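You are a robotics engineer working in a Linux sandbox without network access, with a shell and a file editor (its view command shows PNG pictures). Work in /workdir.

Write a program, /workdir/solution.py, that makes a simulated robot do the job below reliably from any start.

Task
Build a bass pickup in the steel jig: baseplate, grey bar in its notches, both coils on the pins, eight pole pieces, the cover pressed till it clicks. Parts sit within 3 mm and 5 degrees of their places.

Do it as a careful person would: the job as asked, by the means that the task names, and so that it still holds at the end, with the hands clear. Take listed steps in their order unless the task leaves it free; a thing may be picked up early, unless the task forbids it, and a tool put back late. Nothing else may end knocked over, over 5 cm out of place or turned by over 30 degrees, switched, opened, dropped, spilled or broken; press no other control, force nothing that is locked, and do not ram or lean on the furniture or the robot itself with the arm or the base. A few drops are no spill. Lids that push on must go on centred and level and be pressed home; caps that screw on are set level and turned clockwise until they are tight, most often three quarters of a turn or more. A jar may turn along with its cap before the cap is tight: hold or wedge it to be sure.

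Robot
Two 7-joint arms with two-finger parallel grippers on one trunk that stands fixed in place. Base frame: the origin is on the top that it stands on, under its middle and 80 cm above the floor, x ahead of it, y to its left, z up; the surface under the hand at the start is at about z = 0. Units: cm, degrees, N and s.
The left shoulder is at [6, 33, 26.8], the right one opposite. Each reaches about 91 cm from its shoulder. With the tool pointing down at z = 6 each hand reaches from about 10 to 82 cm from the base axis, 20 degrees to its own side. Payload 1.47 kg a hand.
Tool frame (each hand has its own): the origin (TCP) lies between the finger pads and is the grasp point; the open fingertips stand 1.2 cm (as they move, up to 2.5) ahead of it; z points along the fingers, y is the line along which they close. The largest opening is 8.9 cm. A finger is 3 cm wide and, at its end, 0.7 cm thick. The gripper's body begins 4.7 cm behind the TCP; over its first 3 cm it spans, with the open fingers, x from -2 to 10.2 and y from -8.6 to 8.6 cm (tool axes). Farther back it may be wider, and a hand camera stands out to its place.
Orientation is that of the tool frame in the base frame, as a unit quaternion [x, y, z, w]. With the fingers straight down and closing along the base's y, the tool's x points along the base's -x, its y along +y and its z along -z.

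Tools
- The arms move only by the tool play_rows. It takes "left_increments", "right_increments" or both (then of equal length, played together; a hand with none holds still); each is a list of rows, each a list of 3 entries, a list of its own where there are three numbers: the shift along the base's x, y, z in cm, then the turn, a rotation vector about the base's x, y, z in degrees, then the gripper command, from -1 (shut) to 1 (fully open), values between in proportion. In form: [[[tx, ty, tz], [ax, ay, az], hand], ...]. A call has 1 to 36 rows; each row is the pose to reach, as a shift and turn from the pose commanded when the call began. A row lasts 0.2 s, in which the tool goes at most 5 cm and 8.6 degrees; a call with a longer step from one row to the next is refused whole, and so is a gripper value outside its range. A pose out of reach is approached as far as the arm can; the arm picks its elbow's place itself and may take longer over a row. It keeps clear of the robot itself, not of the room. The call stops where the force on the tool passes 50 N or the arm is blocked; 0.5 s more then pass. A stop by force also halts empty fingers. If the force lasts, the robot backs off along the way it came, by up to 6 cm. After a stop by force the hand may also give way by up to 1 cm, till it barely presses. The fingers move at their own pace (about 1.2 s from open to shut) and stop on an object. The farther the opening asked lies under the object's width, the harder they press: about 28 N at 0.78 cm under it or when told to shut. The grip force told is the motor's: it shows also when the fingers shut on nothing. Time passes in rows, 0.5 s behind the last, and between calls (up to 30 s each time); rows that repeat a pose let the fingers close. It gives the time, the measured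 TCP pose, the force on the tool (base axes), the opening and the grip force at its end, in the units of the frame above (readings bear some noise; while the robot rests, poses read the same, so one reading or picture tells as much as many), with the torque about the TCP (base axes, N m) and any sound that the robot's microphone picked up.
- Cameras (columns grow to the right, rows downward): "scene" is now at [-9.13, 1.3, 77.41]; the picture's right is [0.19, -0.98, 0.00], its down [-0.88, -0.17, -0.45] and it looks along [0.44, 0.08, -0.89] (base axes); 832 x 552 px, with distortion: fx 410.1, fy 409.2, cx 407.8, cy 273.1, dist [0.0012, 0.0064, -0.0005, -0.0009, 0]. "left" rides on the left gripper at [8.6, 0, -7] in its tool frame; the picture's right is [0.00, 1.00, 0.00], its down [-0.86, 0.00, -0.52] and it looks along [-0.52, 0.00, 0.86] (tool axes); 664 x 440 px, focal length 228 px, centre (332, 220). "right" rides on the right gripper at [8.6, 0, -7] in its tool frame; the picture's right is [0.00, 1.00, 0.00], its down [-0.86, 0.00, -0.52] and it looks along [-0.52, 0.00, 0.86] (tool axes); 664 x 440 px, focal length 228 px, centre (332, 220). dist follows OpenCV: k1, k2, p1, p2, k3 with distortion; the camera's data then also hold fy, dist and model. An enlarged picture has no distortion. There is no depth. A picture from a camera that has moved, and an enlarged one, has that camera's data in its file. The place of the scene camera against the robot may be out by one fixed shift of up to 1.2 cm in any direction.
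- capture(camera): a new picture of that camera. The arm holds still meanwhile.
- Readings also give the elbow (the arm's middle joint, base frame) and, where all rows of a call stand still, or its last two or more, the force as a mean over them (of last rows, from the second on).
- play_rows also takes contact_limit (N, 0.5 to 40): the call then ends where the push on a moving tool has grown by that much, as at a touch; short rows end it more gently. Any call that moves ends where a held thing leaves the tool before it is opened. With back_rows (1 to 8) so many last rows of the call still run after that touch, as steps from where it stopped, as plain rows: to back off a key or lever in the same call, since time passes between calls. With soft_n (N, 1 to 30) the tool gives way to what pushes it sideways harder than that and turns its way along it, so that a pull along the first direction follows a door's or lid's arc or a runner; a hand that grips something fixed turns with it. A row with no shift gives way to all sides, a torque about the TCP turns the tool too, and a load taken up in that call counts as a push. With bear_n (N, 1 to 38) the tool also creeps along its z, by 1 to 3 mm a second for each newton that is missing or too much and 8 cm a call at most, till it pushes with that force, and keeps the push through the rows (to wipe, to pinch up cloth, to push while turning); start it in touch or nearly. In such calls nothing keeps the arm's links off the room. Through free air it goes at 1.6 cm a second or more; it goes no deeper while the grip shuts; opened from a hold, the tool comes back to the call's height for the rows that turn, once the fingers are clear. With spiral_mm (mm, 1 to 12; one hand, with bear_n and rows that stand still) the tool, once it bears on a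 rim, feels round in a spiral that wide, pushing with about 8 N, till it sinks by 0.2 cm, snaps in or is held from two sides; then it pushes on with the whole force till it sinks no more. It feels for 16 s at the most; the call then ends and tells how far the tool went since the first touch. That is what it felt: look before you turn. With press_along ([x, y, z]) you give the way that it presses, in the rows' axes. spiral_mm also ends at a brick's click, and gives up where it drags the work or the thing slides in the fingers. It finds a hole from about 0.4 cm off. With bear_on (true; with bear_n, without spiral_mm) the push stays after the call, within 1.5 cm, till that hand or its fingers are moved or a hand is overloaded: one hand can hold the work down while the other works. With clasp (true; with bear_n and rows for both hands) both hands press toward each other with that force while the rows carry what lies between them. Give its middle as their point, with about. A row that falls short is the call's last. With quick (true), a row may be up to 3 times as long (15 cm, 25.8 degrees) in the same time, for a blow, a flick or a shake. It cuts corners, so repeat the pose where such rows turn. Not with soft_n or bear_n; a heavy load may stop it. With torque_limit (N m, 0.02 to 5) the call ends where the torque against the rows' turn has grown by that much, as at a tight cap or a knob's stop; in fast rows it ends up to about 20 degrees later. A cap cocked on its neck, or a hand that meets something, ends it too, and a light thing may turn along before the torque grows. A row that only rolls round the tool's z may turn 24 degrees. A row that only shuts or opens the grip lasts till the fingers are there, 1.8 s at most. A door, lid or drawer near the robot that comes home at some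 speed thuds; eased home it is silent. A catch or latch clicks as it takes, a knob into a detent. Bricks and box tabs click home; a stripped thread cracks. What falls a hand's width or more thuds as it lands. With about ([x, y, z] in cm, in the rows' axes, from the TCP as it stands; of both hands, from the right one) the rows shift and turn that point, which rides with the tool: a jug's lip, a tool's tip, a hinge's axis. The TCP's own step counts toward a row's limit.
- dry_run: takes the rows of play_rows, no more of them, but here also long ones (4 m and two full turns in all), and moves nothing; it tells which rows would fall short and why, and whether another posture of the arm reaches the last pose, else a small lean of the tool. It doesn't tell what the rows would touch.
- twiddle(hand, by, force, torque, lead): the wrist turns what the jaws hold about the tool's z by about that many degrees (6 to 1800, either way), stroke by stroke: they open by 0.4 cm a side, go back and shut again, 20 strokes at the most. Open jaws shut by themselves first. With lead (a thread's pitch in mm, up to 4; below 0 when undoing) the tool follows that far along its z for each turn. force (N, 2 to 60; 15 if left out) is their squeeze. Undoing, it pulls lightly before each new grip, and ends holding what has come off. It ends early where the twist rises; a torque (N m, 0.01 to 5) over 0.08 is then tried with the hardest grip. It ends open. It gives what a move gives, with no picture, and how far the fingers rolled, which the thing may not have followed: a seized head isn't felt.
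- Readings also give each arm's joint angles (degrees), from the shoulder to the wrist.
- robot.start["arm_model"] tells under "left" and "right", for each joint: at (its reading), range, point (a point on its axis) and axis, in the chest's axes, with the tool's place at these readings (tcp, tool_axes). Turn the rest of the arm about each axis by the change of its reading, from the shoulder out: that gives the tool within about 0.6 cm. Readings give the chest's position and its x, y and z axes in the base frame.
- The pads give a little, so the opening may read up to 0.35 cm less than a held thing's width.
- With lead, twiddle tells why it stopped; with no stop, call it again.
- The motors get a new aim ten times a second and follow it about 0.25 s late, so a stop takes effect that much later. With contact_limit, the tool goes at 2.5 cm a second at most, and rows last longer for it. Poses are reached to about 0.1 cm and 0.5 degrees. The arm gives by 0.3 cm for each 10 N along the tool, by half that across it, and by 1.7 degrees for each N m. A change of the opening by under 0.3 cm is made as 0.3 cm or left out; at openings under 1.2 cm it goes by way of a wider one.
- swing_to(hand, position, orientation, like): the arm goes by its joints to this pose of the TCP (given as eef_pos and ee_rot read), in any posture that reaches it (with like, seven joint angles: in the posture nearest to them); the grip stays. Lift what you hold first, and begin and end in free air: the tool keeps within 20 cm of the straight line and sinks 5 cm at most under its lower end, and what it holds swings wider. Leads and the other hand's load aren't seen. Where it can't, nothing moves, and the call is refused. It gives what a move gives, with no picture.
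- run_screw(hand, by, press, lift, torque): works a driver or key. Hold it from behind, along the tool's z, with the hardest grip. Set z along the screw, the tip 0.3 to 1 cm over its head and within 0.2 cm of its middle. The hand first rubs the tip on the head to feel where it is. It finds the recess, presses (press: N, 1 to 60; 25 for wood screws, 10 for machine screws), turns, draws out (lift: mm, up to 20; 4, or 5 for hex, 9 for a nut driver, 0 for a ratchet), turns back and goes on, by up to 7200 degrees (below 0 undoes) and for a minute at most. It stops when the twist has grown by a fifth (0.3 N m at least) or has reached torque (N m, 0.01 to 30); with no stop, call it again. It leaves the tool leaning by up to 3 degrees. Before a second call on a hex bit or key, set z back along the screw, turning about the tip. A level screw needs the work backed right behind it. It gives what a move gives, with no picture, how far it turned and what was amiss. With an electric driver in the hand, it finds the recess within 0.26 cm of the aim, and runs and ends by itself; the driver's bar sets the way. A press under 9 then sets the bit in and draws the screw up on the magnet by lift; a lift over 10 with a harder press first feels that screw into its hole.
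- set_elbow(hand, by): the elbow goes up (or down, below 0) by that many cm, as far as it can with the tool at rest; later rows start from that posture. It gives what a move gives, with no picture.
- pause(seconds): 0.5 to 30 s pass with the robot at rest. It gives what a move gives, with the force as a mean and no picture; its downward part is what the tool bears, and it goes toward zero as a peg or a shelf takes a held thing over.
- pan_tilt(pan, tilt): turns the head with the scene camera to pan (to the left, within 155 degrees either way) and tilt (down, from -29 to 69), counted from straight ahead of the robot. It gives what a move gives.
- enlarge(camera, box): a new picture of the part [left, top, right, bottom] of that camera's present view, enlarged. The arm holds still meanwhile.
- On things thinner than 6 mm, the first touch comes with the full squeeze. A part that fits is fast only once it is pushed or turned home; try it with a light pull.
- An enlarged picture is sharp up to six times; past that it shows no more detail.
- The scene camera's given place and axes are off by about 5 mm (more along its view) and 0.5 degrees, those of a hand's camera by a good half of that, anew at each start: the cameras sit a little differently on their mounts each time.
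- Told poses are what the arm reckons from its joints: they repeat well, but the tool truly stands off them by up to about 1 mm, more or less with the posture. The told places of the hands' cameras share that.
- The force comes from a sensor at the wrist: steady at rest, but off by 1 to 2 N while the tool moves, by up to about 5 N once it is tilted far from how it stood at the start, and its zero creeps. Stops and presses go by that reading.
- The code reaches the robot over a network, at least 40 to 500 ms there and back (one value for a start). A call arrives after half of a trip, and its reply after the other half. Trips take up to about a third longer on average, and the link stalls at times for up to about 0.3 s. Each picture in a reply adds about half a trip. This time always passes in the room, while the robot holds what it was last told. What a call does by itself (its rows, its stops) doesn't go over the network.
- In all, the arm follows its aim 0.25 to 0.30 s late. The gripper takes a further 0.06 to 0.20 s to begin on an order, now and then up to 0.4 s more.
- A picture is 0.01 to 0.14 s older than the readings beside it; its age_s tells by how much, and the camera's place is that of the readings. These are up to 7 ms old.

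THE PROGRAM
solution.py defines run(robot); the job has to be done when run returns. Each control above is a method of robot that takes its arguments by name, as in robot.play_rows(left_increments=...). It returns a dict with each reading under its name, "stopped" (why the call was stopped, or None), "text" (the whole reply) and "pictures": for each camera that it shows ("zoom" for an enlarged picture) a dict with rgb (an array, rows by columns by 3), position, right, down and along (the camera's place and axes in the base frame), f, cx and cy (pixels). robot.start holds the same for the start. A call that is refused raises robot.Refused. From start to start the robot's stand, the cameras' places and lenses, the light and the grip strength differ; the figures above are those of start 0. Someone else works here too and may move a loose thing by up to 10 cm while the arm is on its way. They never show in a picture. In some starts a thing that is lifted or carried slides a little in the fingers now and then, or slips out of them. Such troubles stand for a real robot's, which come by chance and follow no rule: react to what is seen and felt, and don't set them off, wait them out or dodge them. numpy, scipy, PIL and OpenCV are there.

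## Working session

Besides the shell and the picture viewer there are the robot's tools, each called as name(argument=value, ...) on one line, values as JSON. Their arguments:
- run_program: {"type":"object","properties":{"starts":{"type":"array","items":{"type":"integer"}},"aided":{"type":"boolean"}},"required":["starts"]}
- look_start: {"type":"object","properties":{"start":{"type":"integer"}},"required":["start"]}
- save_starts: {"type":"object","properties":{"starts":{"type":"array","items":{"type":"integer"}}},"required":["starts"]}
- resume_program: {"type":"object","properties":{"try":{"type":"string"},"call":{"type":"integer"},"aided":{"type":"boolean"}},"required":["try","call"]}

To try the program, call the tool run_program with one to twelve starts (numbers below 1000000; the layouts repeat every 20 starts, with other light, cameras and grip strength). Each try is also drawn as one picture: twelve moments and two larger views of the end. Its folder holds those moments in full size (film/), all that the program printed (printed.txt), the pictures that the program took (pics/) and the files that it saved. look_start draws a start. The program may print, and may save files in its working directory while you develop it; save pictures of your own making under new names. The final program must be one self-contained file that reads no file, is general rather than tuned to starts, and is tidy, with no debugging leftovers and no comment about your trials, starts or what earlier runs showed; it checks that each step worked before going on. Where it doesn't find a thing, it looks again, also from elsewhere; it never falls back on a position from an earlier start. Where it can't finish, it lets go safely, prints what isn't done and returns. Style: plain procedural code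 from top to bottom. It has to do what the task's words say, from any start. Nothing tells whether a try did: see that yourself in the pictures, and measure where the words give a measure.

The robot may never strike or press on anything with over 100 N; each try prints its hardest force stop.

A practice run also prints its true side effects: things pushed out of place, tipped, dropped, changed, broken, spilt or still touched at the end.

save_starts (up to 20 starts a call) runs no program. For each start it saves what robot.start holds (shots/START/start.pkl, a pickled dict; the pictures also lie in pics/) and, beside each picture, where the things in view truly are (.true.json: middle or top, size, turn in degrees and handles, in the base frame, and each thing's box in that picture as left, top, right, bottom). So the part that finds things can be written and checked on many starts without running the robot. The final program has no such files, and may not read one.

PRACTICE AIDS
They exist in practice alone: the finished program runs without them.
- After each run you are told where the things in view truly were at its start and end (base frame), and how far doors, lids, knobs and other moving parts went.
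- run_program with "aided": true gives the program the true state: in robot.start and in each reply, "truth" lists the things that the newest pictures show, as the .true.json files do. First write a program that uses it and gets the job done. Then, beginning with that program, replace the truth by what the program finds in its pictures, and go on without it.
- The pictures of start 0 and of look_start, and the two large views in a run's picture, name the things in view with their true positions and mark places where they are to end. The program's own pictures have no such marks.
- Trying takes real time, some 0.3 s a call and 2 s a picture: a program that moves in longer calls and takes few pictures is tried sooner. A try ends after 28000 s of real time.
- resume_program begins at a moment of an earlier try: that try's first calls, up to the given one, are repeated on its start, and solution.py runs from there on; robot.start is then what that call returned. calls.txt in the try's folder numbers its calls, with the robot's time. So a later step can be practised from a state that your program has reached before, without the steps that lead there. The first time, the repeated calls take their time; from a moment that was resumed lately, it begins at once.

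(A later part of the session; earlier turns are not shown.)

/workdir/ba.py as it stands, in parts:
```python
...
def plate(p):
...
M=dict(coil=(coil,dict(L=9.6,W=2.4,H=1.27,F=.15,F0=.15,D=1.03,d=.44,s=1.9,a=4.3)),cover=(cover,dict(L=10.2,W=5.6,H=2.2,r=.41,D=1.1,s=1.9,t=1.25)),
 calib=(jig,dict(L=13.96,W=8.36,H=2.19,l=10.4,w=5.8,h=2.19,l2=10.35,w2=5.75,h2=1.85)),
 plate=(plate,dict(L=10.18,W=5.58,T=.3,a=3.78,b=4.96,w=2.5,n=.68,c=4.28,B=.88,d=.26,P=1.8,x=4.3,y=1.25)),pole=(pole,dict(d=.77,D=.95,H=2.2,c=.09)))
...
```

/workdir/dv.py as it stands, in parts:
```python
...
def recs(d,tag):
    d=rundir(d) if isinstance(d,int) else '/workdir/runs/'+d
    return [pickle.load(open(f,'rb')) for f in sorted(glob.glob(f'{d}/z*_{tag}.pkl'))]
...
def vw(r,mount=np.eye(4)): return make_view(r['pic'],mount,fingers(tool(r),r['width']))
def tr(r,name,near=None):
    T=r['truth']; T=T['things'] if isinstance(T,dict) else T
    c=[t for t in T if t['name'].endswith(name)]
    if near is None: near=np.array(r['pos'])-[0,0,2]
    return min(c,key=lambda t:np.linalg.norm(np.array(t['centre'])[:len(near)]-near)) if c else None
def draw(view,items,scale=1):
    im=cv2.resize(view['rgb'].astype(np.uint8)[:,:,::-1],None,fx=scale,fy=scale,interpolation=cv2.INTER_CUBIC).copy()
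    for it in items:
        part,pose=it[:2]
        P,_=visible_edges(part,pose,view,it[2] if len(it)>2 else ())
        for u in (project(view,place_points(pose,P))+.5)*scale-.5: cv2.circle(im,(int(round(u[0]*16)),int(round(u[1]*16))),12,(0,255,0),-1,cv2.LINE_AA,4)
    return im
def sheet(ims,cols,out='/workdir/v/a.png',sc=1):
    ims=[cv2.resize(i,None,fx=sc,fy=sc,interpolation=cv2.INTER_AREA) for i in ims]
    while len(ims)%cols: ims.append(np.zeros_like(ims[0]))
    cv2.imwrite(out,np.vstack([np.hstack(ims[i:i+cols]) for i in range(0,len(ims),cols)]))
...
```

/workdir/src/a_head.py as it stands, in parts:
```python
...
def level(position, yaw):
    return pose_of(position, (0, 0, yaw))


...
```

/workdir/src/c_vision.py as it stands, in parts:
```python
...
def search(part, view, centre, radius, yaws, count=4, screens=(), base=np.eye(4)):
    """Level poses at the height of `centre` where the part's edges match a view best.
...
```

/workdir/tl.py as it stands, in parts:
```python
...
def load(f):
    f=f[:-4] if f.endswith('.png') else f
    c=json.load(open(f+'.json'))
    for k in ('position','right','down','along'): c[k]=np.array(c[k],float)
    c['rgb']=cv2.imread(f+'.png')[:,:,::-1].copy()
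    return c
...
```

```bash
cd /workdir && cat dv.py ba.py t1.py pm2.py
```

```text
import glob,pickle,os,sys,time
for f in ('a_head','b_shapes','c_vision'): exec(open(f'/workdir/src/{f}.py').read())
def rundir(s): return sorted(glob.glob(f'/workdir/runs/01[45]_start{s}'))[-1]
def recs(d,tag):
    d=rundir(d) if isinstance(d,int) else '/workdir/runs/'+d
    return [pickle.load(open(f,'rb')) for f in sorted(glob.glob(f'{d}/z*_{tag}.pkl'))]
def tool(r):
    T=pose_of(r['pos']); T[:3,:3]=Rotation.from_quat(r['rot']).as_matrix(); return T
def ext(w): return 2.52-5.75+np.sqrt(5.75**2-((w-1.6)/2)**2)
def fingers(T,w):
    e=ext(w); B=[block((3.2,.85,5),(0,s*(w/2+.41),e-4.95)) for s in(-1,1)]+[block((3.2,2.6,6),(0,s*(w/2+1.4),e-7.4)) for s in(-1,1)]+[block((5,18,8),(.4,0,-12.6))]
    return [(T@p,h) for p,h in B]
def vw(r,mount=np.eye(4)): return make_view(r['pic'],mount,fingers(tool(r),r['width']))
def tr(r,name,near=None):
    T=r['truth']; T=T['things'] if isinstance(T,dict) else T
    c=[t for t in T if t['name'].endswith(name)]
    if near is None: near=np.array(r['pos'])-[0,0,2]
    return min(c,key=lambda t:np.linalg.norm(np.array(t['centre'])[:len(near)]-near)) if c else None
def draw(view,items,scale=1):
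    im=cv2.resize(view['rgb'].astype(np.uint8)[:,:,::-1],None,fx=scale,fy=scale,interpolation=cv2.INTER_CUBIC).copy()
    for it in items:
        part,pose=it[:2]
        P,_=visible_edges(part,pose,view,it[2] if len(it)>2 else ())
        for u in (project(view,place_points(pose,P))+.5)*scale-.5: cv2.circle(im,(int(round(u[0]*16)),int(round(u[1]*16))),12,(0,255,0),-1,cv2.LINE_AA,4)
    return im
def sheet(ims,cols,out='/workdir/v/a.png',sc=1):
    ims=[cv2.resize(i,None,fx=sc,fy=sc,interpolation=cv2.INTER_AREA) for i in ims]
    while len(ims)%cols: ims.append(np.zeros_like(ims[0]))
    cv2.imwrite(out,np.vstack([np.hstack(ims[i:i+cols]) for i in range(0,len(ims),cols)]))
np.set_printoptions(precision=3,suppress=True,linewidth=160)
from dv import *
from scipy.spatial import cKDTree
def wall(e):
    e=e.copy(); e[:,6:9]=0; return e
def coil(p):
    L,W,H=p['L'],p['W'],p['H']
    E=[rim(L,W,W/2,H),wall(rim(L,W,W/2,H-p['F'],-1)),rim(L,W,W/2,0,-1),rim(L,W,W/2,p['F0'])]
    E+=[circle(p['D'],H,at=(x*p['s'],0),hole=True) for x in (-1.5,-.5,.5,1.5)]+[circle(p['d'],H,at=(x*p['a'],0),hole=True) for x in(-1,1)]
    E[3]=wall(E[3])
    return shape('coil',(L,W,H),E)
def cover(p):
    L,W,H=p['L'],p['W'],p['H']
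    E=[rim(L,W,p['r'],H),rim(L,W,p['r'],0,-1)]
    E+=[circle(p['D'],H,at=(x*p['s'],y*p['t']),hole=True) for x in (-1.5,-.5,.5,1.5) for y in(-1,1)]
    return shape('cover',(L,W,H),E)
def jig(p):
    return shape('jig',(14,8.4,2.2),[rim(p['L'],p['W'],0,p['H']),rim(p['l'],p['w'],.05,p['h'],hole=True),wall(rim(p['l2'],p['w2'],0,p['h2'],hole=True))])
def plate(p):
    E=[rim(p['L'],p['W'],0,p['T']),rim(p['L'],p['W'],0,0,-1)]; S=[]
    a,b,w,n,c=p['a'],p['b'],p['w'],p['n'],p['c']
    for s in(-1,1):
        O=[(a,-w),(b,-w),(b,w),(a,w),(a,n),(c,n),(c,-n),(a,-n),(a,-w)]
        for u,v in zip(O,O[1:]):
            u,v=s*np.array(u),s*np.array(v); out=(*(unit(v-u)[::-1]*(1,-1)),0)
            E+=[line((*u,p['B']),(*v,p['B']),(0,0,1),out),line((*u,p['T']),(*v,p['T']),(0,0,0),out)]
        for t in(-1,1):
            E.append(circle(p['d'],p['P'],at=(s*p['x'],t*p['y'])))
            S.append(block((b-a-.04,w-n-.04,p['B']-.02),(s*(a+b)/2,t*(w+n)/2,0)))
        S.append(block((b-c-.04,2*n+.1,p['B']-.02),(s*(b+c)/2,0,0)))
    return shape('plate',(10.2,5.6,1.8),E,S)
def pole(p):
    return shape('pole',(1,1,2.2),[circle(p['d'],p['H'],spacing=.08),circle(p['D'],p['H']-p['c'],spacing=.08)],[block((.6,.6,p['H']-.01))])
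M=dict(coil=(coil,dict(L=9.6,W=2.4,H=1.27,F=.15,F0=.15,D=1.03,d=.44,s=1.9,a=4.3)),cover=(cover,dict(L=10.2,W=5.6,H=2.2,r=.41,D=1.1,s=1.9,t=1.25)),
 calib=(jig,dict(L=13.96,W=8.36,H=2.19,l=10.4,w=5.8,h=2.19,l2=10.35,w2=5.75,h2=1.85)),
 plate=(plate,dict(L=10.18,W=5.58,T=.3,a=3.78,b=4.96,w=2.5,n=.68,c=4.28,B=.88,d=.26,P=1.8,x=4.3,y=1.25)),pole=(pole,dict(d=.77,D=.95,H=2.2,c=.09)))
NM=dict(calib='jig',coil='coil',cover='cover',plate='plate',pole='piece')
if __name__=='__main__':
  S=['016_start21','016_start24','016_start25']; O=[]; mount={}
  for s in S:
    J=jig(M['calib'][1]); V=[];Ps=[]
    for r in recs(s,'calib'):
        v=vw(r); t=tr(r,'jig'); g=level((*t['centre'][:2],1.6),90)
        p,sup=max([fit(J,p,[v],(.3,.3,.4,.7,.7,1),.3) for p in search(J,v,g[:3,3],1.2,[90],3)],key=lambda a:a[1]); V.append(v); Ps.append(p)
    mount[s],_=calibrate(J,V,Ps,1.6); print(s,mount[s][:3,3],difference(mount[s],np.eye(4))[1])
    for k in M:
        R=recs(s,k); t=tr(R[0],NM[k]); V=[vw(r,mount[s]) for r in R]
        p,sup=fit(M[k][0](M[k][1]),level((*t['centre'][:2],1.6),t['yaw']),V,(.3,.3,.001,.001,.001,1),.25)
        O.append(dict(s=s,k=k,V=V,p=p,off=np.zeros((len(V),3)),rot=np.zeros((len(V),3))))
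  idx={}
  def ix(*k): return idx.setdefault(k,len(idx))
  P0={k:dict(M[k][1]) for k in M}
  for it in range(5):
    A=np.zeros((900,900)); b=np.zeros(900); stat={}
    for oi,o in enumerate(O):
        build,par=M[o['k']]; part=build(par); tree=cKDTree(part['edges'][:,:3]); keys=list(par)
        D=[(build({**par,k:par[k]+1e-6})['edges'][:,:3]-part['edges'][:,:3])/1e-6 for k in keys]
        for vi,v in enumerate(o['V']):
            def cam(m=np.zeros(6),d=np.zeros(3)): return {**v,'camera':moved(v['told'],*(o['off'][vi]+d))@mount[o['s']]@pose_of(m[:3],m[3:])}
            pk=edge_peaks(part,o['p'],cam(),.1); g,w=edge_matches(pk,o['p'],.05 if it<2 else .025); now=edge_positions(pk,o['p']); _,j=tree.query(pk['points'])
            stat.setdefault(o['k'],[]).append((w.mean(),np.sqrt((w*g*g).sum()/w.sum())/pk['scale']))
            J=[];I=[]
            for n,d in enumerate(1e-3*np.eye(6)):
                J.append(edge_positions({**pk,'view':cam(d)},o['p'])-now); I.append(ix('m',o['s'],n))
                if n<3: J.append(edge_positions({**pk,'view':cam(d=d[:3])},o['p'])-now); I.append(ix('v',oi,vi,n))
                J.append(edge_positions(pk,o['p']@pose_of(d[:3],d[3:]))-now); I.append(ix('o',oi,n))
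            for k,d in zip(keys,D): J.append(edge_positions({**pk,'points':pk['points']+1e-3*d[j]},o['p'])-now); I.append(ix('p',o['k'],k))
            J=np.array(J)/1e-3; A[np.ix_(I,I)]+=(J*w)@J.T/2; b[I]+=J@(w*g)/2
    for k,i in idx.items():
        if k[0]=='v': sg=.015; cur=O[k[1]]['off'][k[2],k[3]]
        elif k[0]=='p': sg=.05; cur=M[k[1]][1][k[2]]-P0[k[1]][k[2]]; sg=.002 if k[1:]==('calib','H') else sg
        elif k[0]=='o': sg=[1,1,.02,.05,.05,1 if O[k[1]]['k']!='pole' else .01][k[2]]; cur=[0,0,O[k[1]]['p'][2,3]-1.6,0,0,0][k[2]]; sg=.001 if k[2]==2 and O[k[1]]['k']=='calib' else sg
        else: sg=1; cur=0
        A[i,i]+=1/sg**2; b[i]-=cur/sg**2
    n=len(idx); x=np.linalg.solve(A[:n,:n],b[:n])
    for s in S: d=x[[idx['m',s,n] for n in range(6)]]; mount[s]=mount[s]@pose_of(d[:3],d[3:])
    for oi,o in enumerate(O):
        d=x[[idx['o',oi,n] for n in range(6)]]; o['p']=o['p']@pose_of(d[:3],d[3:])
        o['off']+=[[x[idx['v',oi,vi,n]] for n in range(3)] for vi in range(len(o['V']))]
    for k in M:
        for kk in M[k][1]: M[k][1][kk]+=x[idx['p',k,kk]]
  for s in S: print(s,mount[s][:3,3],difference(mount[s],np.eye(4))[1])
  for k in M: print(k,{a:round(float(c),3) for a,c in M[k][1].items()},np.mean(stat[k],0))
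  for o in O: print(o['s'][-2:],o['k'],o['p'][:3,3],round(yaw_of(o['p']),2),round(tilt_of(o['p']),2),o['off'].std(0))
  pickle.dump((mount,{k:M[k][1] for k in M}),open('v/ba.pkl','wb'))
  ims=[]
  for o in O[:5]:
    if o['k'] in('plate','pole','coil'):
      for vi in (0,2): v=o['V'][vi]; ims.append(draw({**v,'camera':moved(v['told'],*o['off'][vi])@mount[o['s']]},[(M[o['k']][0](M[o['k']][1]),o['p'])]))
  sheet(ims,2)
from dv import *
JIG=shape('jig',(14,8.4,2.2),[rim(13.96,8.36,0,2.19),rim(10.4,5.8,.05,2.19,hole=True)])
floor=rim(10.35,5.75,0,1.85,hole=True); floor[:,6:9]=0
JIG=shape('jig',(14,8.4,2.2),[JIG['edges'],floor])
C={}
for s in range(1,16):
    V=[];Ps=[];out=[]
    t0=time.time()
    for k,r in enumerate(recs(s,'calib')):
        v=vw(r); t=tr(r,'jig'); g=level((*t['centre'][:2],1.6),90)
        c=[fit(JIG,p,[v],(.3,.3,.4,.7,.7,1),.3) for p in search(JIG,v,g[:3,3],1.2,[90],3)]
        p,sup=max(c,key=lambda a:a[1]); V.append(v); Ps.append(p); out.append(round(sup,2))
    m,p=calibrate(JIG,V,Ps,1.65); C[s]=(m,p)
    res=[fit(JIG,p,[v],(.3,.3,.001,.001,.001,1),.06) for v in V]
    print(s,np.array(out),m[:3,3],difference(m,np.eye(4))[1],p[:3,3]-g[:3,3],difference(p,g)[1],'res',np.round([apart(q,p) for q,_ in res],3),np.round([u for _,u in res],2),round(time.time()-t0,1))
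pickle.dump(C,open('v/cal.pkl','wb'))
import sys,cv2,numpy as np,os,pickle,glob
out=sys.argv[1]; cols=int(sys.argv[2]); sc=float(sys.argv[3]); ims=[]
for a in sys.argv[4:]:
    d,tag,*k=a.split(':'); f=sorted(glob.glob(f'runs/*_start{d}/z*_{tag}.pkl') if d.isdigit() else glob.glob(f'runs/{d}/z*_{tag}.pkl'))
    f=[x for x in f if os.path.dirname(x)==os.path.dirname(f[-1])][int(k[0]) if k else 0]
    im=cv2.resize(pickle.load(open(f,'rb'))['pic']['rgb'][:,:,::-1].copy(),None,fx=sc,fy=sc,interpolation=cv2.INTER_AREA)
    cv2.putText(im,a,(5,15),0,.5,(0,0,255),1); ims.append(im)
while len(ims)%cols: ims.append(np.zeros_like(ims[0]))
cv2.imwrite(out,np.vstack([np.hstack(ims[i:i+cols]) for i in range(0,len(ims),cols)]))
```

```bash
cd /workdir && cat lib2.py aided2.py
```

```text
import numpy as np, cv2, json, pickle
from scipy.spatial.transform import Rotation as Rot
R=None; last=None; AIM={}; GR={'left':1,'right':1}; TR={}
F=None
def log(*a): print(*a,file=F,flush=True)
KNOWN={}
HELD=[None]
def things(r):
    T=r.get('truth') or []
    return T['things'] if isinstance(T,dict) else T
def watch(r):
    for t in things(r):
        c=np.array(t['centre']); L=KNOWN.setdefault(t['name'],[])
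        if t['name']==HELD[0] and np.linalg.norm(c[:2]-pose(h)[0][:2])<1.5: L.append(c); continue
        if not any(np.linalg.norm(c-k)<.5 for k in L):
            if L and (t['name'] not in ('pole piece','copper coil') or r.get('t',0)>14): print('EVENT new place',r.get('t'),t['name'],t['centre'],t['yaw'],t['tilt'],'hand',pose(h)[0])
            L.append(c)
def upd(r):
    global last
    last=r if 'left_eef_pos' in r else {**last,**r}
    watch(last)
    return r
def pose(h):
    return np.array(last[h+'_eef_pos'],float), Rot.from_quat(last[h+'_ee_rot'])
def down(yaw=0,pitch=0):
    return Rot.from_euler('z',yaw,degrees=True)*Rot.from_euler('y',pitch,degrees=True)*Rot.from_quat([0,1,0,0])
def ext(w): return 2.52-5.75+np.sqrt(5.75**2-((w-1.6)/2)**2)
def init(robot):
    global R,F
    F=open('log.txt','w')
    R=robot; upd(robot.start)
    for h in GR: AIM[h]=pose(h)
def go(h,p=None,rot=None,w=None,step=4.5,hold=0,say='',**kw):
    p0,r0=AIM[h]
    if rot is None: rot=r0
    p=p0 if p is None else np.array(p,float)
    if w is not None: GR[h]=float(np.clip(2*w/8.9-1,-1,1))
    d=p-p0; a=(rot*r0.inv()).as_rotvec(degrees=True)
    n=int(max(1,np.ceil(np.linalg.norm(d)/step),np.ceil(np.linalg.norm(a)/8)))
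    rows=[[(d*k/n).tolist(),(a*k/n).tolist(),GR[h]] for k in range(1,n+1)]
    rows+= [rows[-1]]*hold
    r=upd(R.play_rows(**{h+'_increments':rows},**kw))
    m,q=pose(h)
    AIM[h]=(p,rot)
    if r['stopped'] and np.linalg.norm(d)>0:
        AIM[h]=(p0+d*((m-p0)@d)/(d@d),rot)
    if np.linalg.norm(m-AIM[h][0])>.5: AIM[h]=(m,q); print('   SHORT',say,p,m)
    extra=[l for l in r['text'].split('\n') if 'sound' in l or 'click' in l or 'thud' in l or 'heard' in l]
    if extra: print(r['t'],say,extra)
    log(f"{r['t']:.0f}",say,h,np.round(p,2),'->',m,(r['stopped'] or '')[:70],'F',r[h+'_wrist_force'],'w',r[h+'_gripper_width'],r[h+'_finger_force'],np.round(r[h+'_joint angles']).astype(int),extra)
    return r
def swing(h,p,rot,like):
    r=upd(R.swing_to(hand=h,position=list(map(float,p)),orientation=rot.as_quat().tolist(),like=like))
    AIM[h]=(np.array(p,float),rot); log('swing',r[h+'_eef_pos'],r[h+'_joint angles'],r['stopped'])
def proj(c,P):
    d=np.array(P,float)-c['position']
    z=d@c['along']
    return np.array([c['cx']+c['f']*(d@c['right'])/z, c['cy']+c['f']*(d@c['down'])/z]).T
def camof(h):
    p,r=pose(h)
    return dict(position=p+r.apply([8.6,0,-7]),right=r.apply([0,1,0]),down=r.apply([-.8556,0,-.5176]),along=r.apply([-.5176,0,.8556]),f=228,cx=332,cy=220)
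LOG=[]
def zoom(h,P,size,tag=''):
    c=camof(h); P=np.array(P,float)
    pts=P+np.array([[i,j,k] for i in (-.5,.5) for j in (-.5,.5) for k in (-.5,.5)])*size
    uv=proj(c,pts); lo=uv.min(0); hi=uv.max(0); m=(lo+hi)/2
    a=min(332,max((hi-lo)[0]/2,(hi-lo)[1]/2*664/440,55)); b=a*440/664
    m=np.clip(m,[a,b],[664-a,440-b])
    box=[int(m[0]-a),int(m[1]-b),int(m[0]+a),int(m[1]+b)]
    r=upd(R.enlarge(camera=h,box=box))
    z=r['pictures']['zoom']
    LOG.append(dict(tag=tag,hand=h,pos=last[h+'_eef_pos'],rot=last[h+'_ee_rot'],width=last[h+'_gripper_width'],q=last[h+'_joint angles'],pic=z,truth=r.get('truth')))
    pickle.dump(LOG[-1],open(f'z{len(LOG):03d}_{tag}.pkl','wb'))
    log('      ',tag,[(t['name'].split()[-1],t['centre'],t['yaw'],t['tilt']) for t in things(r) if np.linalg.norm(np.array(t['centre'])-P)<3])
    return z
NORMAL=[30,-10,-10,140,0,50,-70]; FLIP=[87,-26,-72,135,150,-56,-56]
h='left'
def near(name,P,r=None):
    c=[t for t in things(r or last) if t['name']==name]
    return min(c,key=lambda t:np.linalg.norm(np.array(t['centre'])[:len(P)]-P)) if c else None
class Lost(Exception): pass
OFF=[None]
def carry(name,p,rot=None,**kw):
    r=go(h,p,rot,**kw)
    m,q=pose(h); t=near(name,m-[0,0,2.5])
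    if r['stopped'] and 'left the tool' in r['stopped']:
        HELD[0]=None
        upd(R.pause(seconds=3)); print('EVENT lost',r['t'],name,'at',m,'going to',np.round(p,1)); go(h,(*m[:2],14)); upd(R.capture(camera='scene')); upd(R.capture(camera=h)); zoom(h,(*m[:2],2),(16,16,2),'lost')
        raise Lost()
    if t:
        o=q.inv().apply(np.array(t['centre'])-m); log('        in hand',np.round(o,2),t['yaw'],t['tilt'])
        if OFF[0] is not None and (np.linalg.norm(o-OFF[0][0])>.24 or abs(t['tilt']-OFF[0][1])>2): print('EVENT slid',r['t'],name,kw.get('say'),np.round(o-OFF[0][0],2),'tilt',t['tilt'],'w',r[h+'_gripper_width'],r[h+'_finger_force'])
        OFF[0]=(o,t['tilt'])
    return r
def pick(name,P,wopen,w,depth,top,size,tag,pics=True,yawlo=45,touch=False):
    P=np.array(P,float)
    t=near(name,P); yaw=90
    for k in range(4):
        if t and name!='pole piece' and np.linalg.norm(t['centre'][:2]-P)<1: yaw=(t['yaw']-yawlo)%180+yawlo
        go(h,(*P,max(pose(h)[0][2],9.5)),down(yaw),w=wopen); go(h,(*P,9.5))
        zoom(h,(*P,top-.5),size,tag+'_pre'); 
        t=near(name,P,LOG[-1])
        if t is None or np.linalg.norm(t['centre'][:2]-P)>.4:
            go(h,(*P,18)); rr=upd(R.capture(camera=h)); t=near(name,P,rr); zoom(h,(*P,2),(24,24,2),'moved')
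            print('EVENT moved',name,P,[(t['centre'],t['yaw'],t['tilt']) for t in things(rr) if t['name']==name]); 
            if name=='pole piece' or t is None: raise Lost()
            P=np.array(t['centre'][:2]); continue
        y2=(t['yaw']-yawlo)%180+yawlo
        if name=='pole piece' or abs(y2-yaw)<.5: break
    P=np.array(t['centre'][:2]); top=t['foot_top_z'][1] if not touch else top
    HELD[0]=name
    if touch:
        go(h,(*P,4.1)); go(h,(*P,3),step=.12,contact_limit=2.5,say='touch')
        z=pose(h)[0][2]-ext(wopen)+ext(w)+.02; go(h,(*P,z))
    else:
        z=top-depth+ext(w); go(h,(*P,z),step=1)
    go(h,w=max(0,w-1),hold=2,say='grip')
    if abs(last[h+'_gripper_width']-w)>.3: print('EVENT missed',name,near(name,P)); raise Lost()
    if pics: zoom(h,(*P,top-.5),size,tag+'_grip')
    m,q=pose(h); t=near(name,P); OFF[0]=(q.inv().apply(np.array(t['centre'])-m),t['tilt'])
    return P,z-t['foot_top_z'][0]
def spiral(mm,n=8,say=''):
    z=pose(h)[0][2]
    r=upd(R.play_rows(left_increments=[[[0,0,0],[0,0,0],GR[h]]]*2,bear_n=n,spiral_mm=mm))
    print('spiral',say,round(z-pose(h)[0][2],2),pose(h)[0]-AIM[h][0],(r['stopped'] or '')[28:90],[l for l in r['text'].split('\n') if 'sound' in l or 'click' in l or 'heard' in l])
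    AIM[h]=(pose(h)[0],AIM[h][1])
def free(w):
    go(h,w=w,hold=2,say='open'); m=pose(h)[0]; go(h,(*m[:2],11.5)); HELD[0]=None
import numpy as np, cv2, json, pickle
from scipy.spatial.transform import Rotation as Rot
R=None; last=None; AIM={}; GR={'left':1,'right':1}; TR={}
F=None
def log(*a): print(*a,file=F,flush=True)
KNOWN={}
HELD=[None]
def things(r):
    T=r.get('truth') or []
    return T['things'] if isinstance(T,dict) else T
def watch(r):
    for t in things(r):
        c=np.array(t['centre']); L=KNOWN.setdefault(t['name'],[])
        if t['name']==HELD[0] and np.linalg.norm(c[:2]-pose(h)[0][:2])<1.5: L.append(c); continue
        if not any(np.linalg.norm(c-k)<.5 for k in L):
            if L and (t['name'] not in ('pole piece','copper coil') or r.get('t',0)>14): print('EVENT new place',r.get('t'),t['name'],t['centre'],t['yaw'],t['tilt'],'hand',pose(h)[0])
            L.append(c)
def upd(r):
    global last
    last=r if 'left_eef_pos' in r else {**last,**r}
    watch(last)
    return r
def pose(h):
    return np.array(last[h+'_eef_pos'],float), Rot.from_quat(last[h+'_ee_rot'])
def down(yaw=0,pitch=0):
    return Rot.from_euler('z',yaw,degrees=True)*Rot.from_euler('y',pitch,degrees=True)*Rot.from_quat([0,1,0,0])
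def ext(w): return 2.52-5.75+np.sqrt(5.75**2-((w-1.6)/2)**2)
def init(robot):
    global R,F
    F=open('log.txt','w')
    R=robot; upd(robot.start)
    for h in GR: AIM[h]=pose(h)
def go(h,p=None,rot=None,w=None,step=4.5,hold=0,say='',**kw):
    p0,r0=AIM[h]
    if rot is None: rot=r0
    p=p0 if p is None else np.array(p,float)
    if w is not None: GR[h]=float(np.clip(2*w/8.9-1,-1,1))
    d=p-p0; a=(rot*r0.inv()).as_rotvec(degrees=True)
    n=int(max(1,np.ceil(np.linalg.norm(d)/step),np.ceil(np.linalg.norm(a)/8)))
    rows=[[(d*k/n).tolist(),(a*k/n).tolist(),GR[h]] for k in range(1,n+1)]
    rows+= [rows[-1]]*hold
    r=upd(R.play_rows(**{h+'_increments':rows},**kw))
    m,q=pose(h)
    AIM[h]=(p,rot)
    if r['stopped'] and np.linalg.norm(d)>0:
        AIM[h]=(p0+d*((m-p0)@d)/(d@d),rot)
    if np.linalg.norm(m-AIM[h][0])>.5: AIM[h]=(m,q); print('   SHORT',say,p,m)
    extra=[l for l in r['text'].split('\n') if 'sound' in l or 'click' in l or 'thud' in l or 'heard' in l]
    if extra: print(r['t'],say,extra)
    log(f"{r['t']:.0f}",say,h,np.round(p,2),'->',m,(r['stopped'] or '')[:70],'F',r[h+'_wrist_force'],'w',r[h+'_gripper_width'],r[h+'_finger_force'],np.round(r[h+'_joint angles']).astype(int),extra)
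    return r
def swing(h,p,rot,like):
    r=upd(R.swing_to(hand=h,position=list(map(float,p)),orientation=rot.as_quat().tolist(),like=like))
    AIM[h]=(np.array(p,float),rot); log('swing',r[h+'_eef_pos'],r[h+'_joint angles'],r['stopped'])
def proj(c,P):
    d=np.array(P,float)-c['position']
    z=d@c['along']
    return np.array([c['cx']+c['f']*(d@c['right'])/z, c['cy']+c['f']*(d@c['down'])/z]).T
def camof(h):
    p,r=pose(h)
    return dict(position=p+r.apply([8.6,0,-7]),right=r.apply([0,1,0]),down=r.apply([-.8556,0,-.5176]),along=r.apply([-.5176,0,.8556]),f=228,cx=332,cy=220)
LOG=[]
def zoom(h,P,size,tag=''):
    c=camof(h); P=np.array(P,float)
    pts=P+np.array([[i,j,k] for i in (-.5,.5) for j in (-.5,.5) for k in (-.5,.5)])*size
    uv=proj(c,pts); lo=uv.min(0); hi=uv.max(0); m=(lo+hi)/2
    a=min(332,max((hi-lo)[0]/2,(hi-lo)[1]/2*664/440,55)); b=a*440/664
    m=np.clip(m,[a,b],[664-a,440-b])
    box=[int(m[0]-a),int(m[1]-b),int(m[0]+a),int(m[1]+b)]
    r=upd(R.enlarge(camera=h,box=box))
    z=r['pictures']['zoom']
    LOG.append(dict(tag=tag,hand=h,pos=last[h+'_eef_pos'],rot=last[h+'_ee_rot'],width=last[h+'_gripper_width'],q=last[h+'_joint angles'],pic=z,truth=r.get('truth')))
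    pickle.dump(LOG[-1],open(f'z{len(LOG):03d}_{tag}.pkl','wb'))
    log('      ',tag,[(t['name'].split()[-1],t['centre'],t['yaw'],t['tilt']) for t in things(r) if np.linalg.norm(np.array(t['centre'])-P)<3])
    return z
NORMAL=[30,-10,-10,140,0,50,-70]; FLIP=[87,-26,-72,135,150,-56,-56]
h='left'
def near(name,P,r=None):
    c=[t for t in things(r or last) if t['name']==name]
    return min(c,key=lambda t:np.linalg.norm(np.array(t['centre'])[:len(P)]-P)) if c else None
class Lost(Exception): pass
OFF=[None]
def carry(name,p,rot=None,**kw):
    r=go(h,p,rot,**kw)
    m,q=pose(h); t=near(name,m-[0,0,2.5])
    if r['stopped'] and 'left the tool' in r['stopped']:
        HELD[0]=None
        upd(R.pause(seconds=3)); print('EVENT lost',r['t'],name,'at',m,'going to',np.round(p,1)); go(h,(*m[:2],14)); upd(R.capture(camera='scene')); upd(R.capture(camera=h)); zoom(h,(*m[:2],2),(16,16,2),'lost')
        raise Lost()
    if t:
        o=q.inv().apply(np.array(t['centre'])-m); log('        in hand',np.round(o,2),t['yaw'],t['tilt'])
        if OFF[0] is not None and (np.linalg.norm(o-OFF[0][0])>.24 or abs(t['tilt']-OFF[0][1])>2): print('EVENT slid',r['t'],name,kw.get('say'),np.round(o-OFF[0][0],2),'tilt',t['tilt'],'w',r[h+'_gripper_width'],r[h+'_finger_force'])
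        OFF[0]=(o,t['tilt'])
    return r
def pick(name,P,wopen,w,depth,top,size,tag,pics=True,yawlo=45,touch=False):
    P=np.array(P,float)
    t=near(name,P); yaw=90
    for k in range(4):
        if t and name!='pole piece' and np.linalg.norm(t['centre'][:2]-P)<1: yaw=(t['yaw']-yawlo)%180+yawlo
        go(h,(*P,max(pose(h)[0][2],9.5)),down(yaw),w=wopen); go(h,(*P,9.5))
        zoom(h,(*P,top-.5),size,tag+'_pre'); 
        t=near(name,P,LOG[-1])
        if t is None or np.linalg.norm(t['centre'][:2]-P)>.4:
            go(h,(*P,18)); rr=upd(R.capture(camera=h)); t=near(name,P,rr); zoom(h,(*P,2),(24,24,2),'moved')
            print('EVENT moved',name,P,[(t['centre'],t['yaw'],t['tilt']) for t in things(rr) if t['name']==name]); 
            if name=='pole piece' or t is None: raise Lost()
            P=np.array(t['centre'][:2]); continue
        y2=(t['yaw']-yawlo)%180+yawlo
        if name=='pole piece' or abs(y2-yaw)<.5: break
    P=np.array(t['centre'][:2]); top=t['foot_top_z'][1] if not touch else top
    HELD[0]=name
    if touch:
        go(h,(*P,4.1)); go(h,(*P,3),step=.12,contact_limit=2.5,say='touch')
        z=pose(h)[0][2]-ext(wopen)+ext(w)+.02; go(h,(*P,z))
    else:
        z=top-depth+ext(w); go(h,(*P,z),step=1)
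    go(h,w=max(0,w-1),hold=2,say='grip')
    if abs(last[h+'_gripper_width']-w)>.3: print('EVENT missed',name,near(name,P)); raise Lost()
    if pics: zoom(h,(*P,top-.5),size,tag+'_grip')
    m,q=pose(h); t=near(name,P); OFF[0]=(q.inv().apply(np.array(t['centre'])-m),t['tilt'])
    return P,z-t['foot_top_z'][0]
def spiral(mm,n=8,say=''):
    z=pose(h)[0][2]
    r=upd(R.play_rows(left_increments=[[[0,0,0],[0,0,0],GR[h]]]*2,bear_n=n,spiral_mm=mm))
    print('spiral',say,round(z-pose(h)[0][2],2),pose(h)[0]-AIM[h][0],(r['stopped'] or '')[28:90],[l for l in r['text'].split('\n') if 'sound' in l or 'click' in l or 'heard' in l])
    AIM[h]=(pose(h)[0],AIM[h][1])
def free(w):
    go(h,w=w,hold=2,say='open'); m=pose(h)[0]; go(h,(*m[:2],11.5)); HELD[0]=None
def run(robot):
    init(robot)
    T=things(robot.start)
    dy=[t for t in T if t['name']=='brass baseplate'][0]['centre'][1]-31.5
    J=np.array([28.2,8.5+dy]); D=down(90)
    go('right',(44,J[1]-30,55))
    swing(h,(*J,30),D,NORMAL); upd(R.capture(camera=h)); zoom(h,(*J,2),(24,64,2),'survey')
    go(h,(*J,11),D)
    for yaw in (0,90,180,270,180):
        go(h,(*J,11),down(yaw)); zoom(h,(*J,3.3),(9.4,15,1.5),'calib')
    go(h,(*J,11),D)
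    n='brass baseplate'
    for k in range(3):
      try:
        P,o=pick(n,(34.7,31.5+dy),6.6,5.6,0,3,(6.6,11.2,1.8),'plate',touch=True)
        carry(n,(*P,o+4.4),step=1); carry(n,(*J,o+4.4),D,step=2); zoom(h,(*J,4),(9.4,15,2),'plate_over')
        carry(n,(*J,o+3.3),step=.1,contact_limit=3,say='set')
        free(6.6); zoom(h,(*J,4),(9.4,15,2),'plate_in'); break
      except Lost: free(6.6)
    n='grey bar'; S=(34.5,31.5+dy)
    go(h,(33,27+dy,18)); swing(h,(33,27+dy,18),down(-90),FLIP); upd(R.capture(camera=h))
    try:
        P,o=pick(n,(20.8,31.5+dy),3,1.2,.5,2.9,(4,9.5,1),'bar',yawlo=-135)
        carry(n,(*P,o+3.4),step=1); carry(n,(*S,o+3.4),down(-90),step=2); carry(n,(*S,o+1.2),step=.12,contact_limit=3)
    except Lost: pass
    free(3); go(h,(*S,18),down(-90)); swing(h,(*S,18),D,NORMAL); upd(R.capture(camera=h))
    for k in range(2):
      try:
        P,o=pick(n,S,3,1.2,.5,2.2,(4,9.5,1),'bar')
        carry(n,(*P,o+5.7),step=1); carry(n,(*J,o+5.7),D,step=2); carry(n,(*J,o+4.6),step=1); zoom(h,(*J,4.2),(6.6,11.2,1.8),'bar_over')
        carry(n,(*J,o+3.2),step=.1,contact_limit=3,say='set')
        if pose(h)[0][2]-o>4.: spiral(3,say='bar')
        free(2); zoom(h,(*J,4),(6.6,11.2,1.8),'bar_in'); break
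      except Lost: free(3)
    n='copper coil'
    for P,dx,dep in (((31.7,21+dy),1.25,.8),((26.7,31.5+dy),-1.25,.45)):
      try:
        upd(R.capture(camera=h))
        P,o=pick(n,P,4,2.4,dep,2.9,(10.5,4,1.4) if dx>0 else (4,10.5,1.4),'coil')
        Q=J+[dx+.04,.08]
        carry(n,(*P,o+6.3),step=1); carry(n,(*Q,o+6.3),D,step=2); carry(n,(*Q,o+5.8),step=1); zoom(h,(*J,5.5),(6.6,11.2,3),'coil_over')
        carry(n,(*Q,o+3.8),step=.1,contact_limit=5,say='set')
        if pose(h)[0][2]-o>4.95: spiral(3,say='coil')
        free(3.2); zoom(h,(*J,5),(6.6,11.2,2.6),'coil_in')
      except Lost: free(4)
    k=0; n='pole piece'
    for px,hx in ((24.9,1.25),(20.7,-1.25)):
        for py,hy in zip((-4,-8.2,-12.4,-16.6),(2.85,.95,-.95,-2.85)):
          try:
            Q=J+[hx+.04,hy+.05]; k+=1
            P,o=pick(n,(px,py+dy),2.2,.95,.9,3.8,(3,3,2),'pole',pics=k in (1,5,8))
            carry(n,(*P,o+6.3),step=1); carry(n,(*Q,o+6.3),step=2); zoom(h,(*Q,6.5),(4,4,4),'pole_over')
            carry(n,(*Q,o+4.),step=.1,contact_limit=4,say='set')
            if pose(h)[0][2]-o>5.2: spiral(3,say='pole')
            free(2)
            if k in (1,4,8): zoom(h,(*J,5),(6.6,11.2,2.6),'pole_in')
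          except Lost: free(2)
    n='black pickup cover'; upd(R.capture(camera=h))
    try:
        P,o=pick(n,(33,-5+dy),6.5,5.6,1.2,3.8,(11,6.6,2.4),'cover')
        Q=J+[.03,.12]
        carry(n,(*P,o+6.4),step=1); carry(n,(*Q,o+6.4),D,step=2); zoom(h,(*J,6),(7,12,5),'cover_over')
        r=carry(n,(*Q,o+3.3),step=.1,contact_limit=5,say='set'); zoom(h,(*J,5),(7,12,3),'cover_set'); print('cover bottom',pose(h)[0][2]-o)
        if pose(h)[0][2]-o>4.5: spiral(3,say='cover')
        r=carry(n,(*AIM[h][0][:2],o+2.8),step=.1,contact_limit=30,say='press'); print('cover bottom',pose(h)[0][2]-o,r[h+'_wrist_force'])
        free(7); zoom(h,(*J,5),(7,12,3),'cover_in')
    except Lost: free(7)
    print('END',[(t['name'].split()[-1],np.round(np.array(t['centre'])-[*J,0],1).tolist(),t['tilt']) for t in things(last) if np.linalg.norm(t['centre'][:2]-J)<6][:14])
```

View /workdir/start0/pics/000_scene.png

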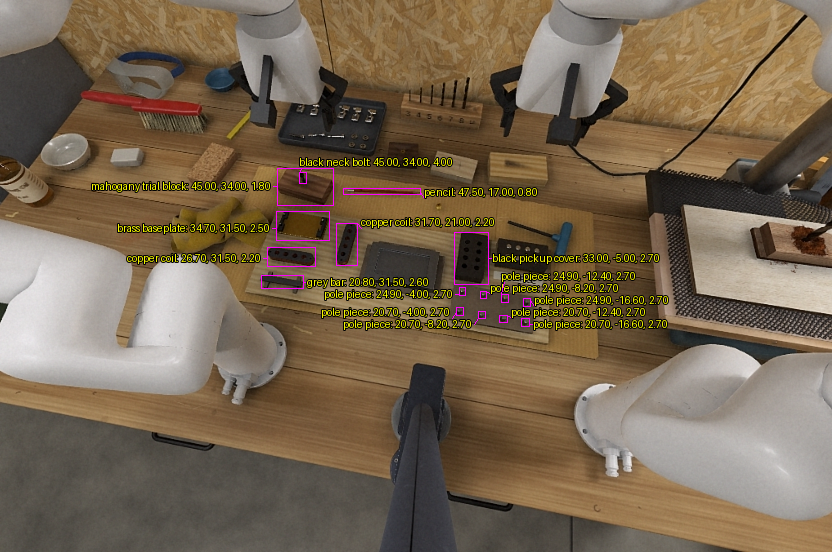

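View /workdir/v/a.png

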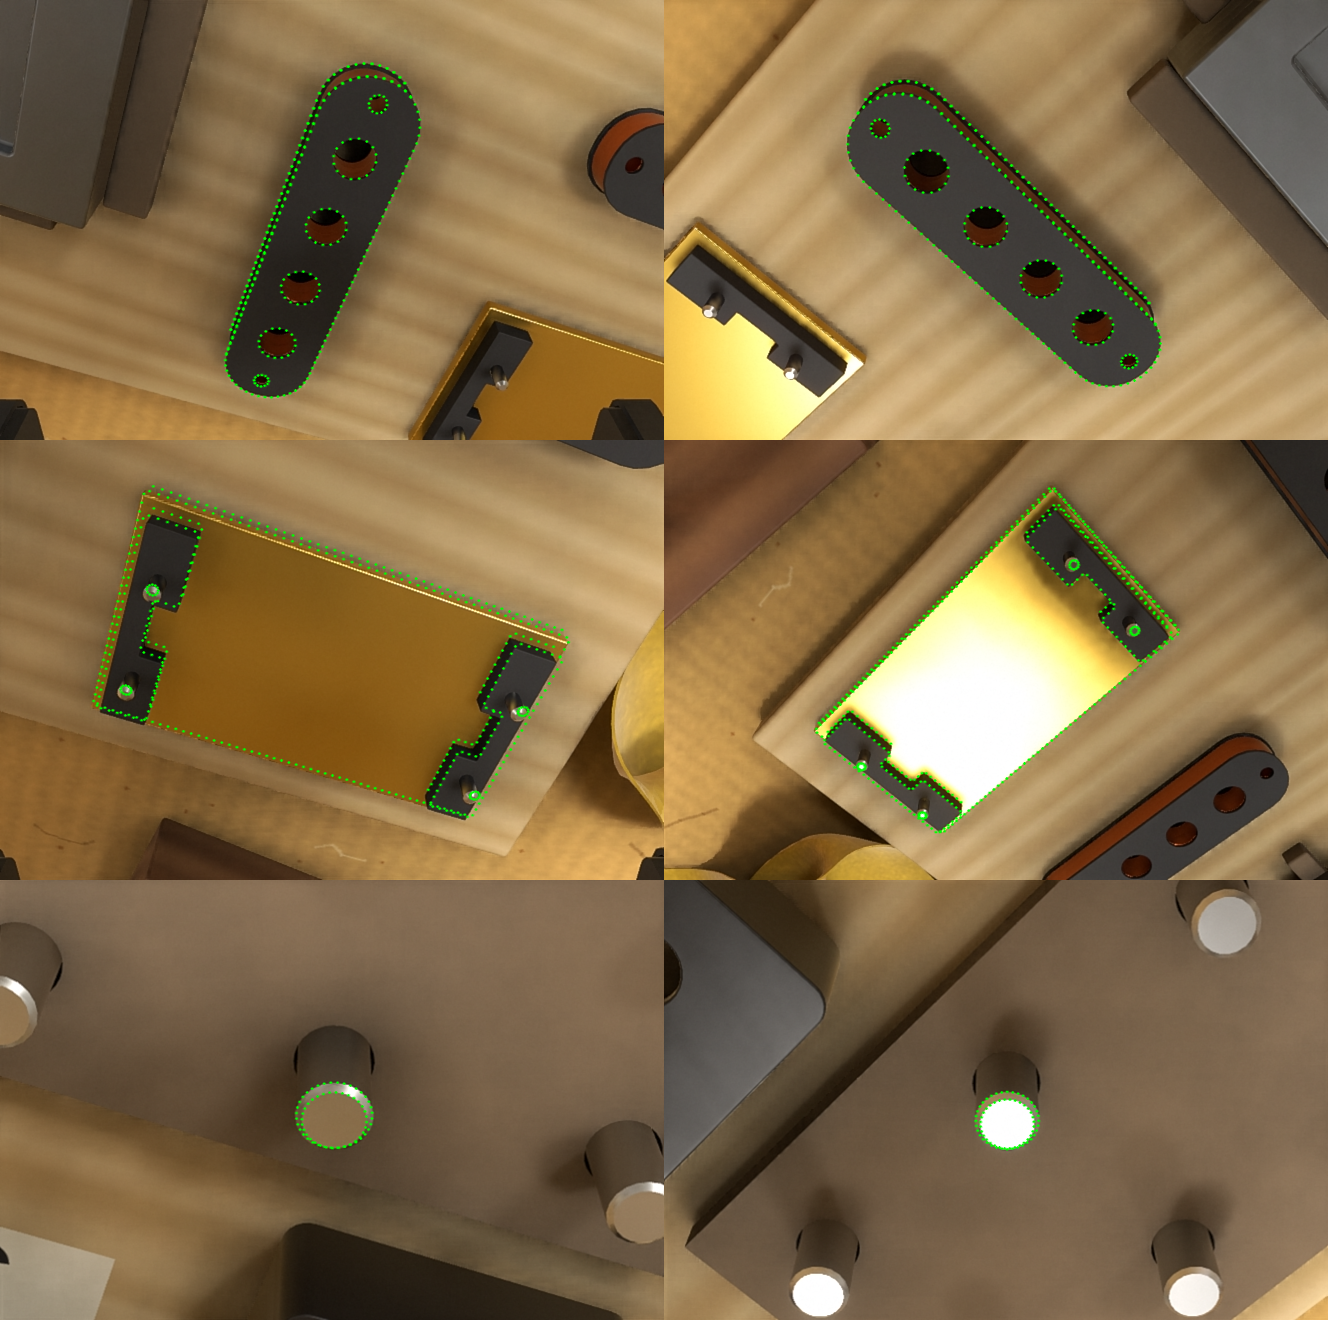

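```bash
cd /workdir && cat > t3.py <<'EOF'
from dv import *
import ba
mount,P=pickle.load(open('v/ba.pkl','rb'))
print(P['plate'])
ims=[]
for s in ['016_start21','016_start24','016_start25']:
    R=recs(s,'plate'); 
    for par in (ba.M['plate'][1],P['plate']):
        part=ba.plate(par); out=[]
        for r in R:
            t=tr(r,'plate'); v=vw(r,mount[s]); g=level((*t['centre'][:2],1.6),t['yaw'])
            p,sup=max([fit(part,q,[v],(.3,.3,.001,.001,.001,1),.15) for q in [g]+search(part,v,g[:3,3],1,[t['yaw']],3)],key=lambda a:a[1])
            out.append([*(p[:2,3]-g[:2,3]),sup])
            if s[-1]=='1' and par is P['plate']: ims.append(draw(v,[(part,p)]))
        print(s,np.array(out).round(2).tolist())
sheet(ims[:4],2)
EOF
python t3.py
```

```text
{'L': np.float64(10.177699839172762), 'W': np.float64(5.566559880944404), 'T': np.float64(0.41376552033191244), 'a': np.float64(3.7301976404938713), 'b': np.float64(4.91621504504703), 'w': np.float64(2.4584168617120175), 'n': np.float64(0.668838074558787), 'c': np.float64(4.2849244995324804), 'B': np.float64(0.9684054434264928), 'd': np.float64(0.23424694380663338), 'P': np.float64(1.8080216489772898), 'x': np.float64(4.287275437625523), 'y': np.float64(1.2558340352853932)}
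016_start21 [[0.05, -0.03, 0.65], [0.02, 0.04, 0.7], [-0.02, -0.02, 0.75], [-0.08, -0.01, 0.72], [-0.02, -0.13, 0.73]]
016_start21 [[0.03, -0.01, 0.78], [0.04, -0.02, 0.79], [0.01, -0.0, 0.75], [-0.04, -0.03, 0.94], [-0.0, -0.05, 0.83]]
016_start24 [[-0.01, -0.04, 0.68], [-0.04, 0.05, 0.75], [-0.05, -0.02, 0.75], [-0.09, -0.01, 0.69], [-0.07, -0.04, 0.77]]
016_start24 [[-0.03, -0.02, 0.77], [-0.04, -0.02, 0.76], [-0.02, -0.05, 0.72], [-0.05, -0.03, 0.94], [-0.05, -0.02, 0.86]]
016_start25 [[0.02, 0.05, 0.62], [-0.04, 0.11, 0.76], [-0.07, 0.03, 0.74], [-0.11, 0.04, 0.63], [-0.07, -0.03, 0.7]]
016_start25 [[0.0, 0.06, 0.78], [-0.04, 0.04, 0.79], [-0.03, 0.02, 0.77], [-0.07, 0.03, 0.88], [-0.05, 0.05, 0.8]]
```

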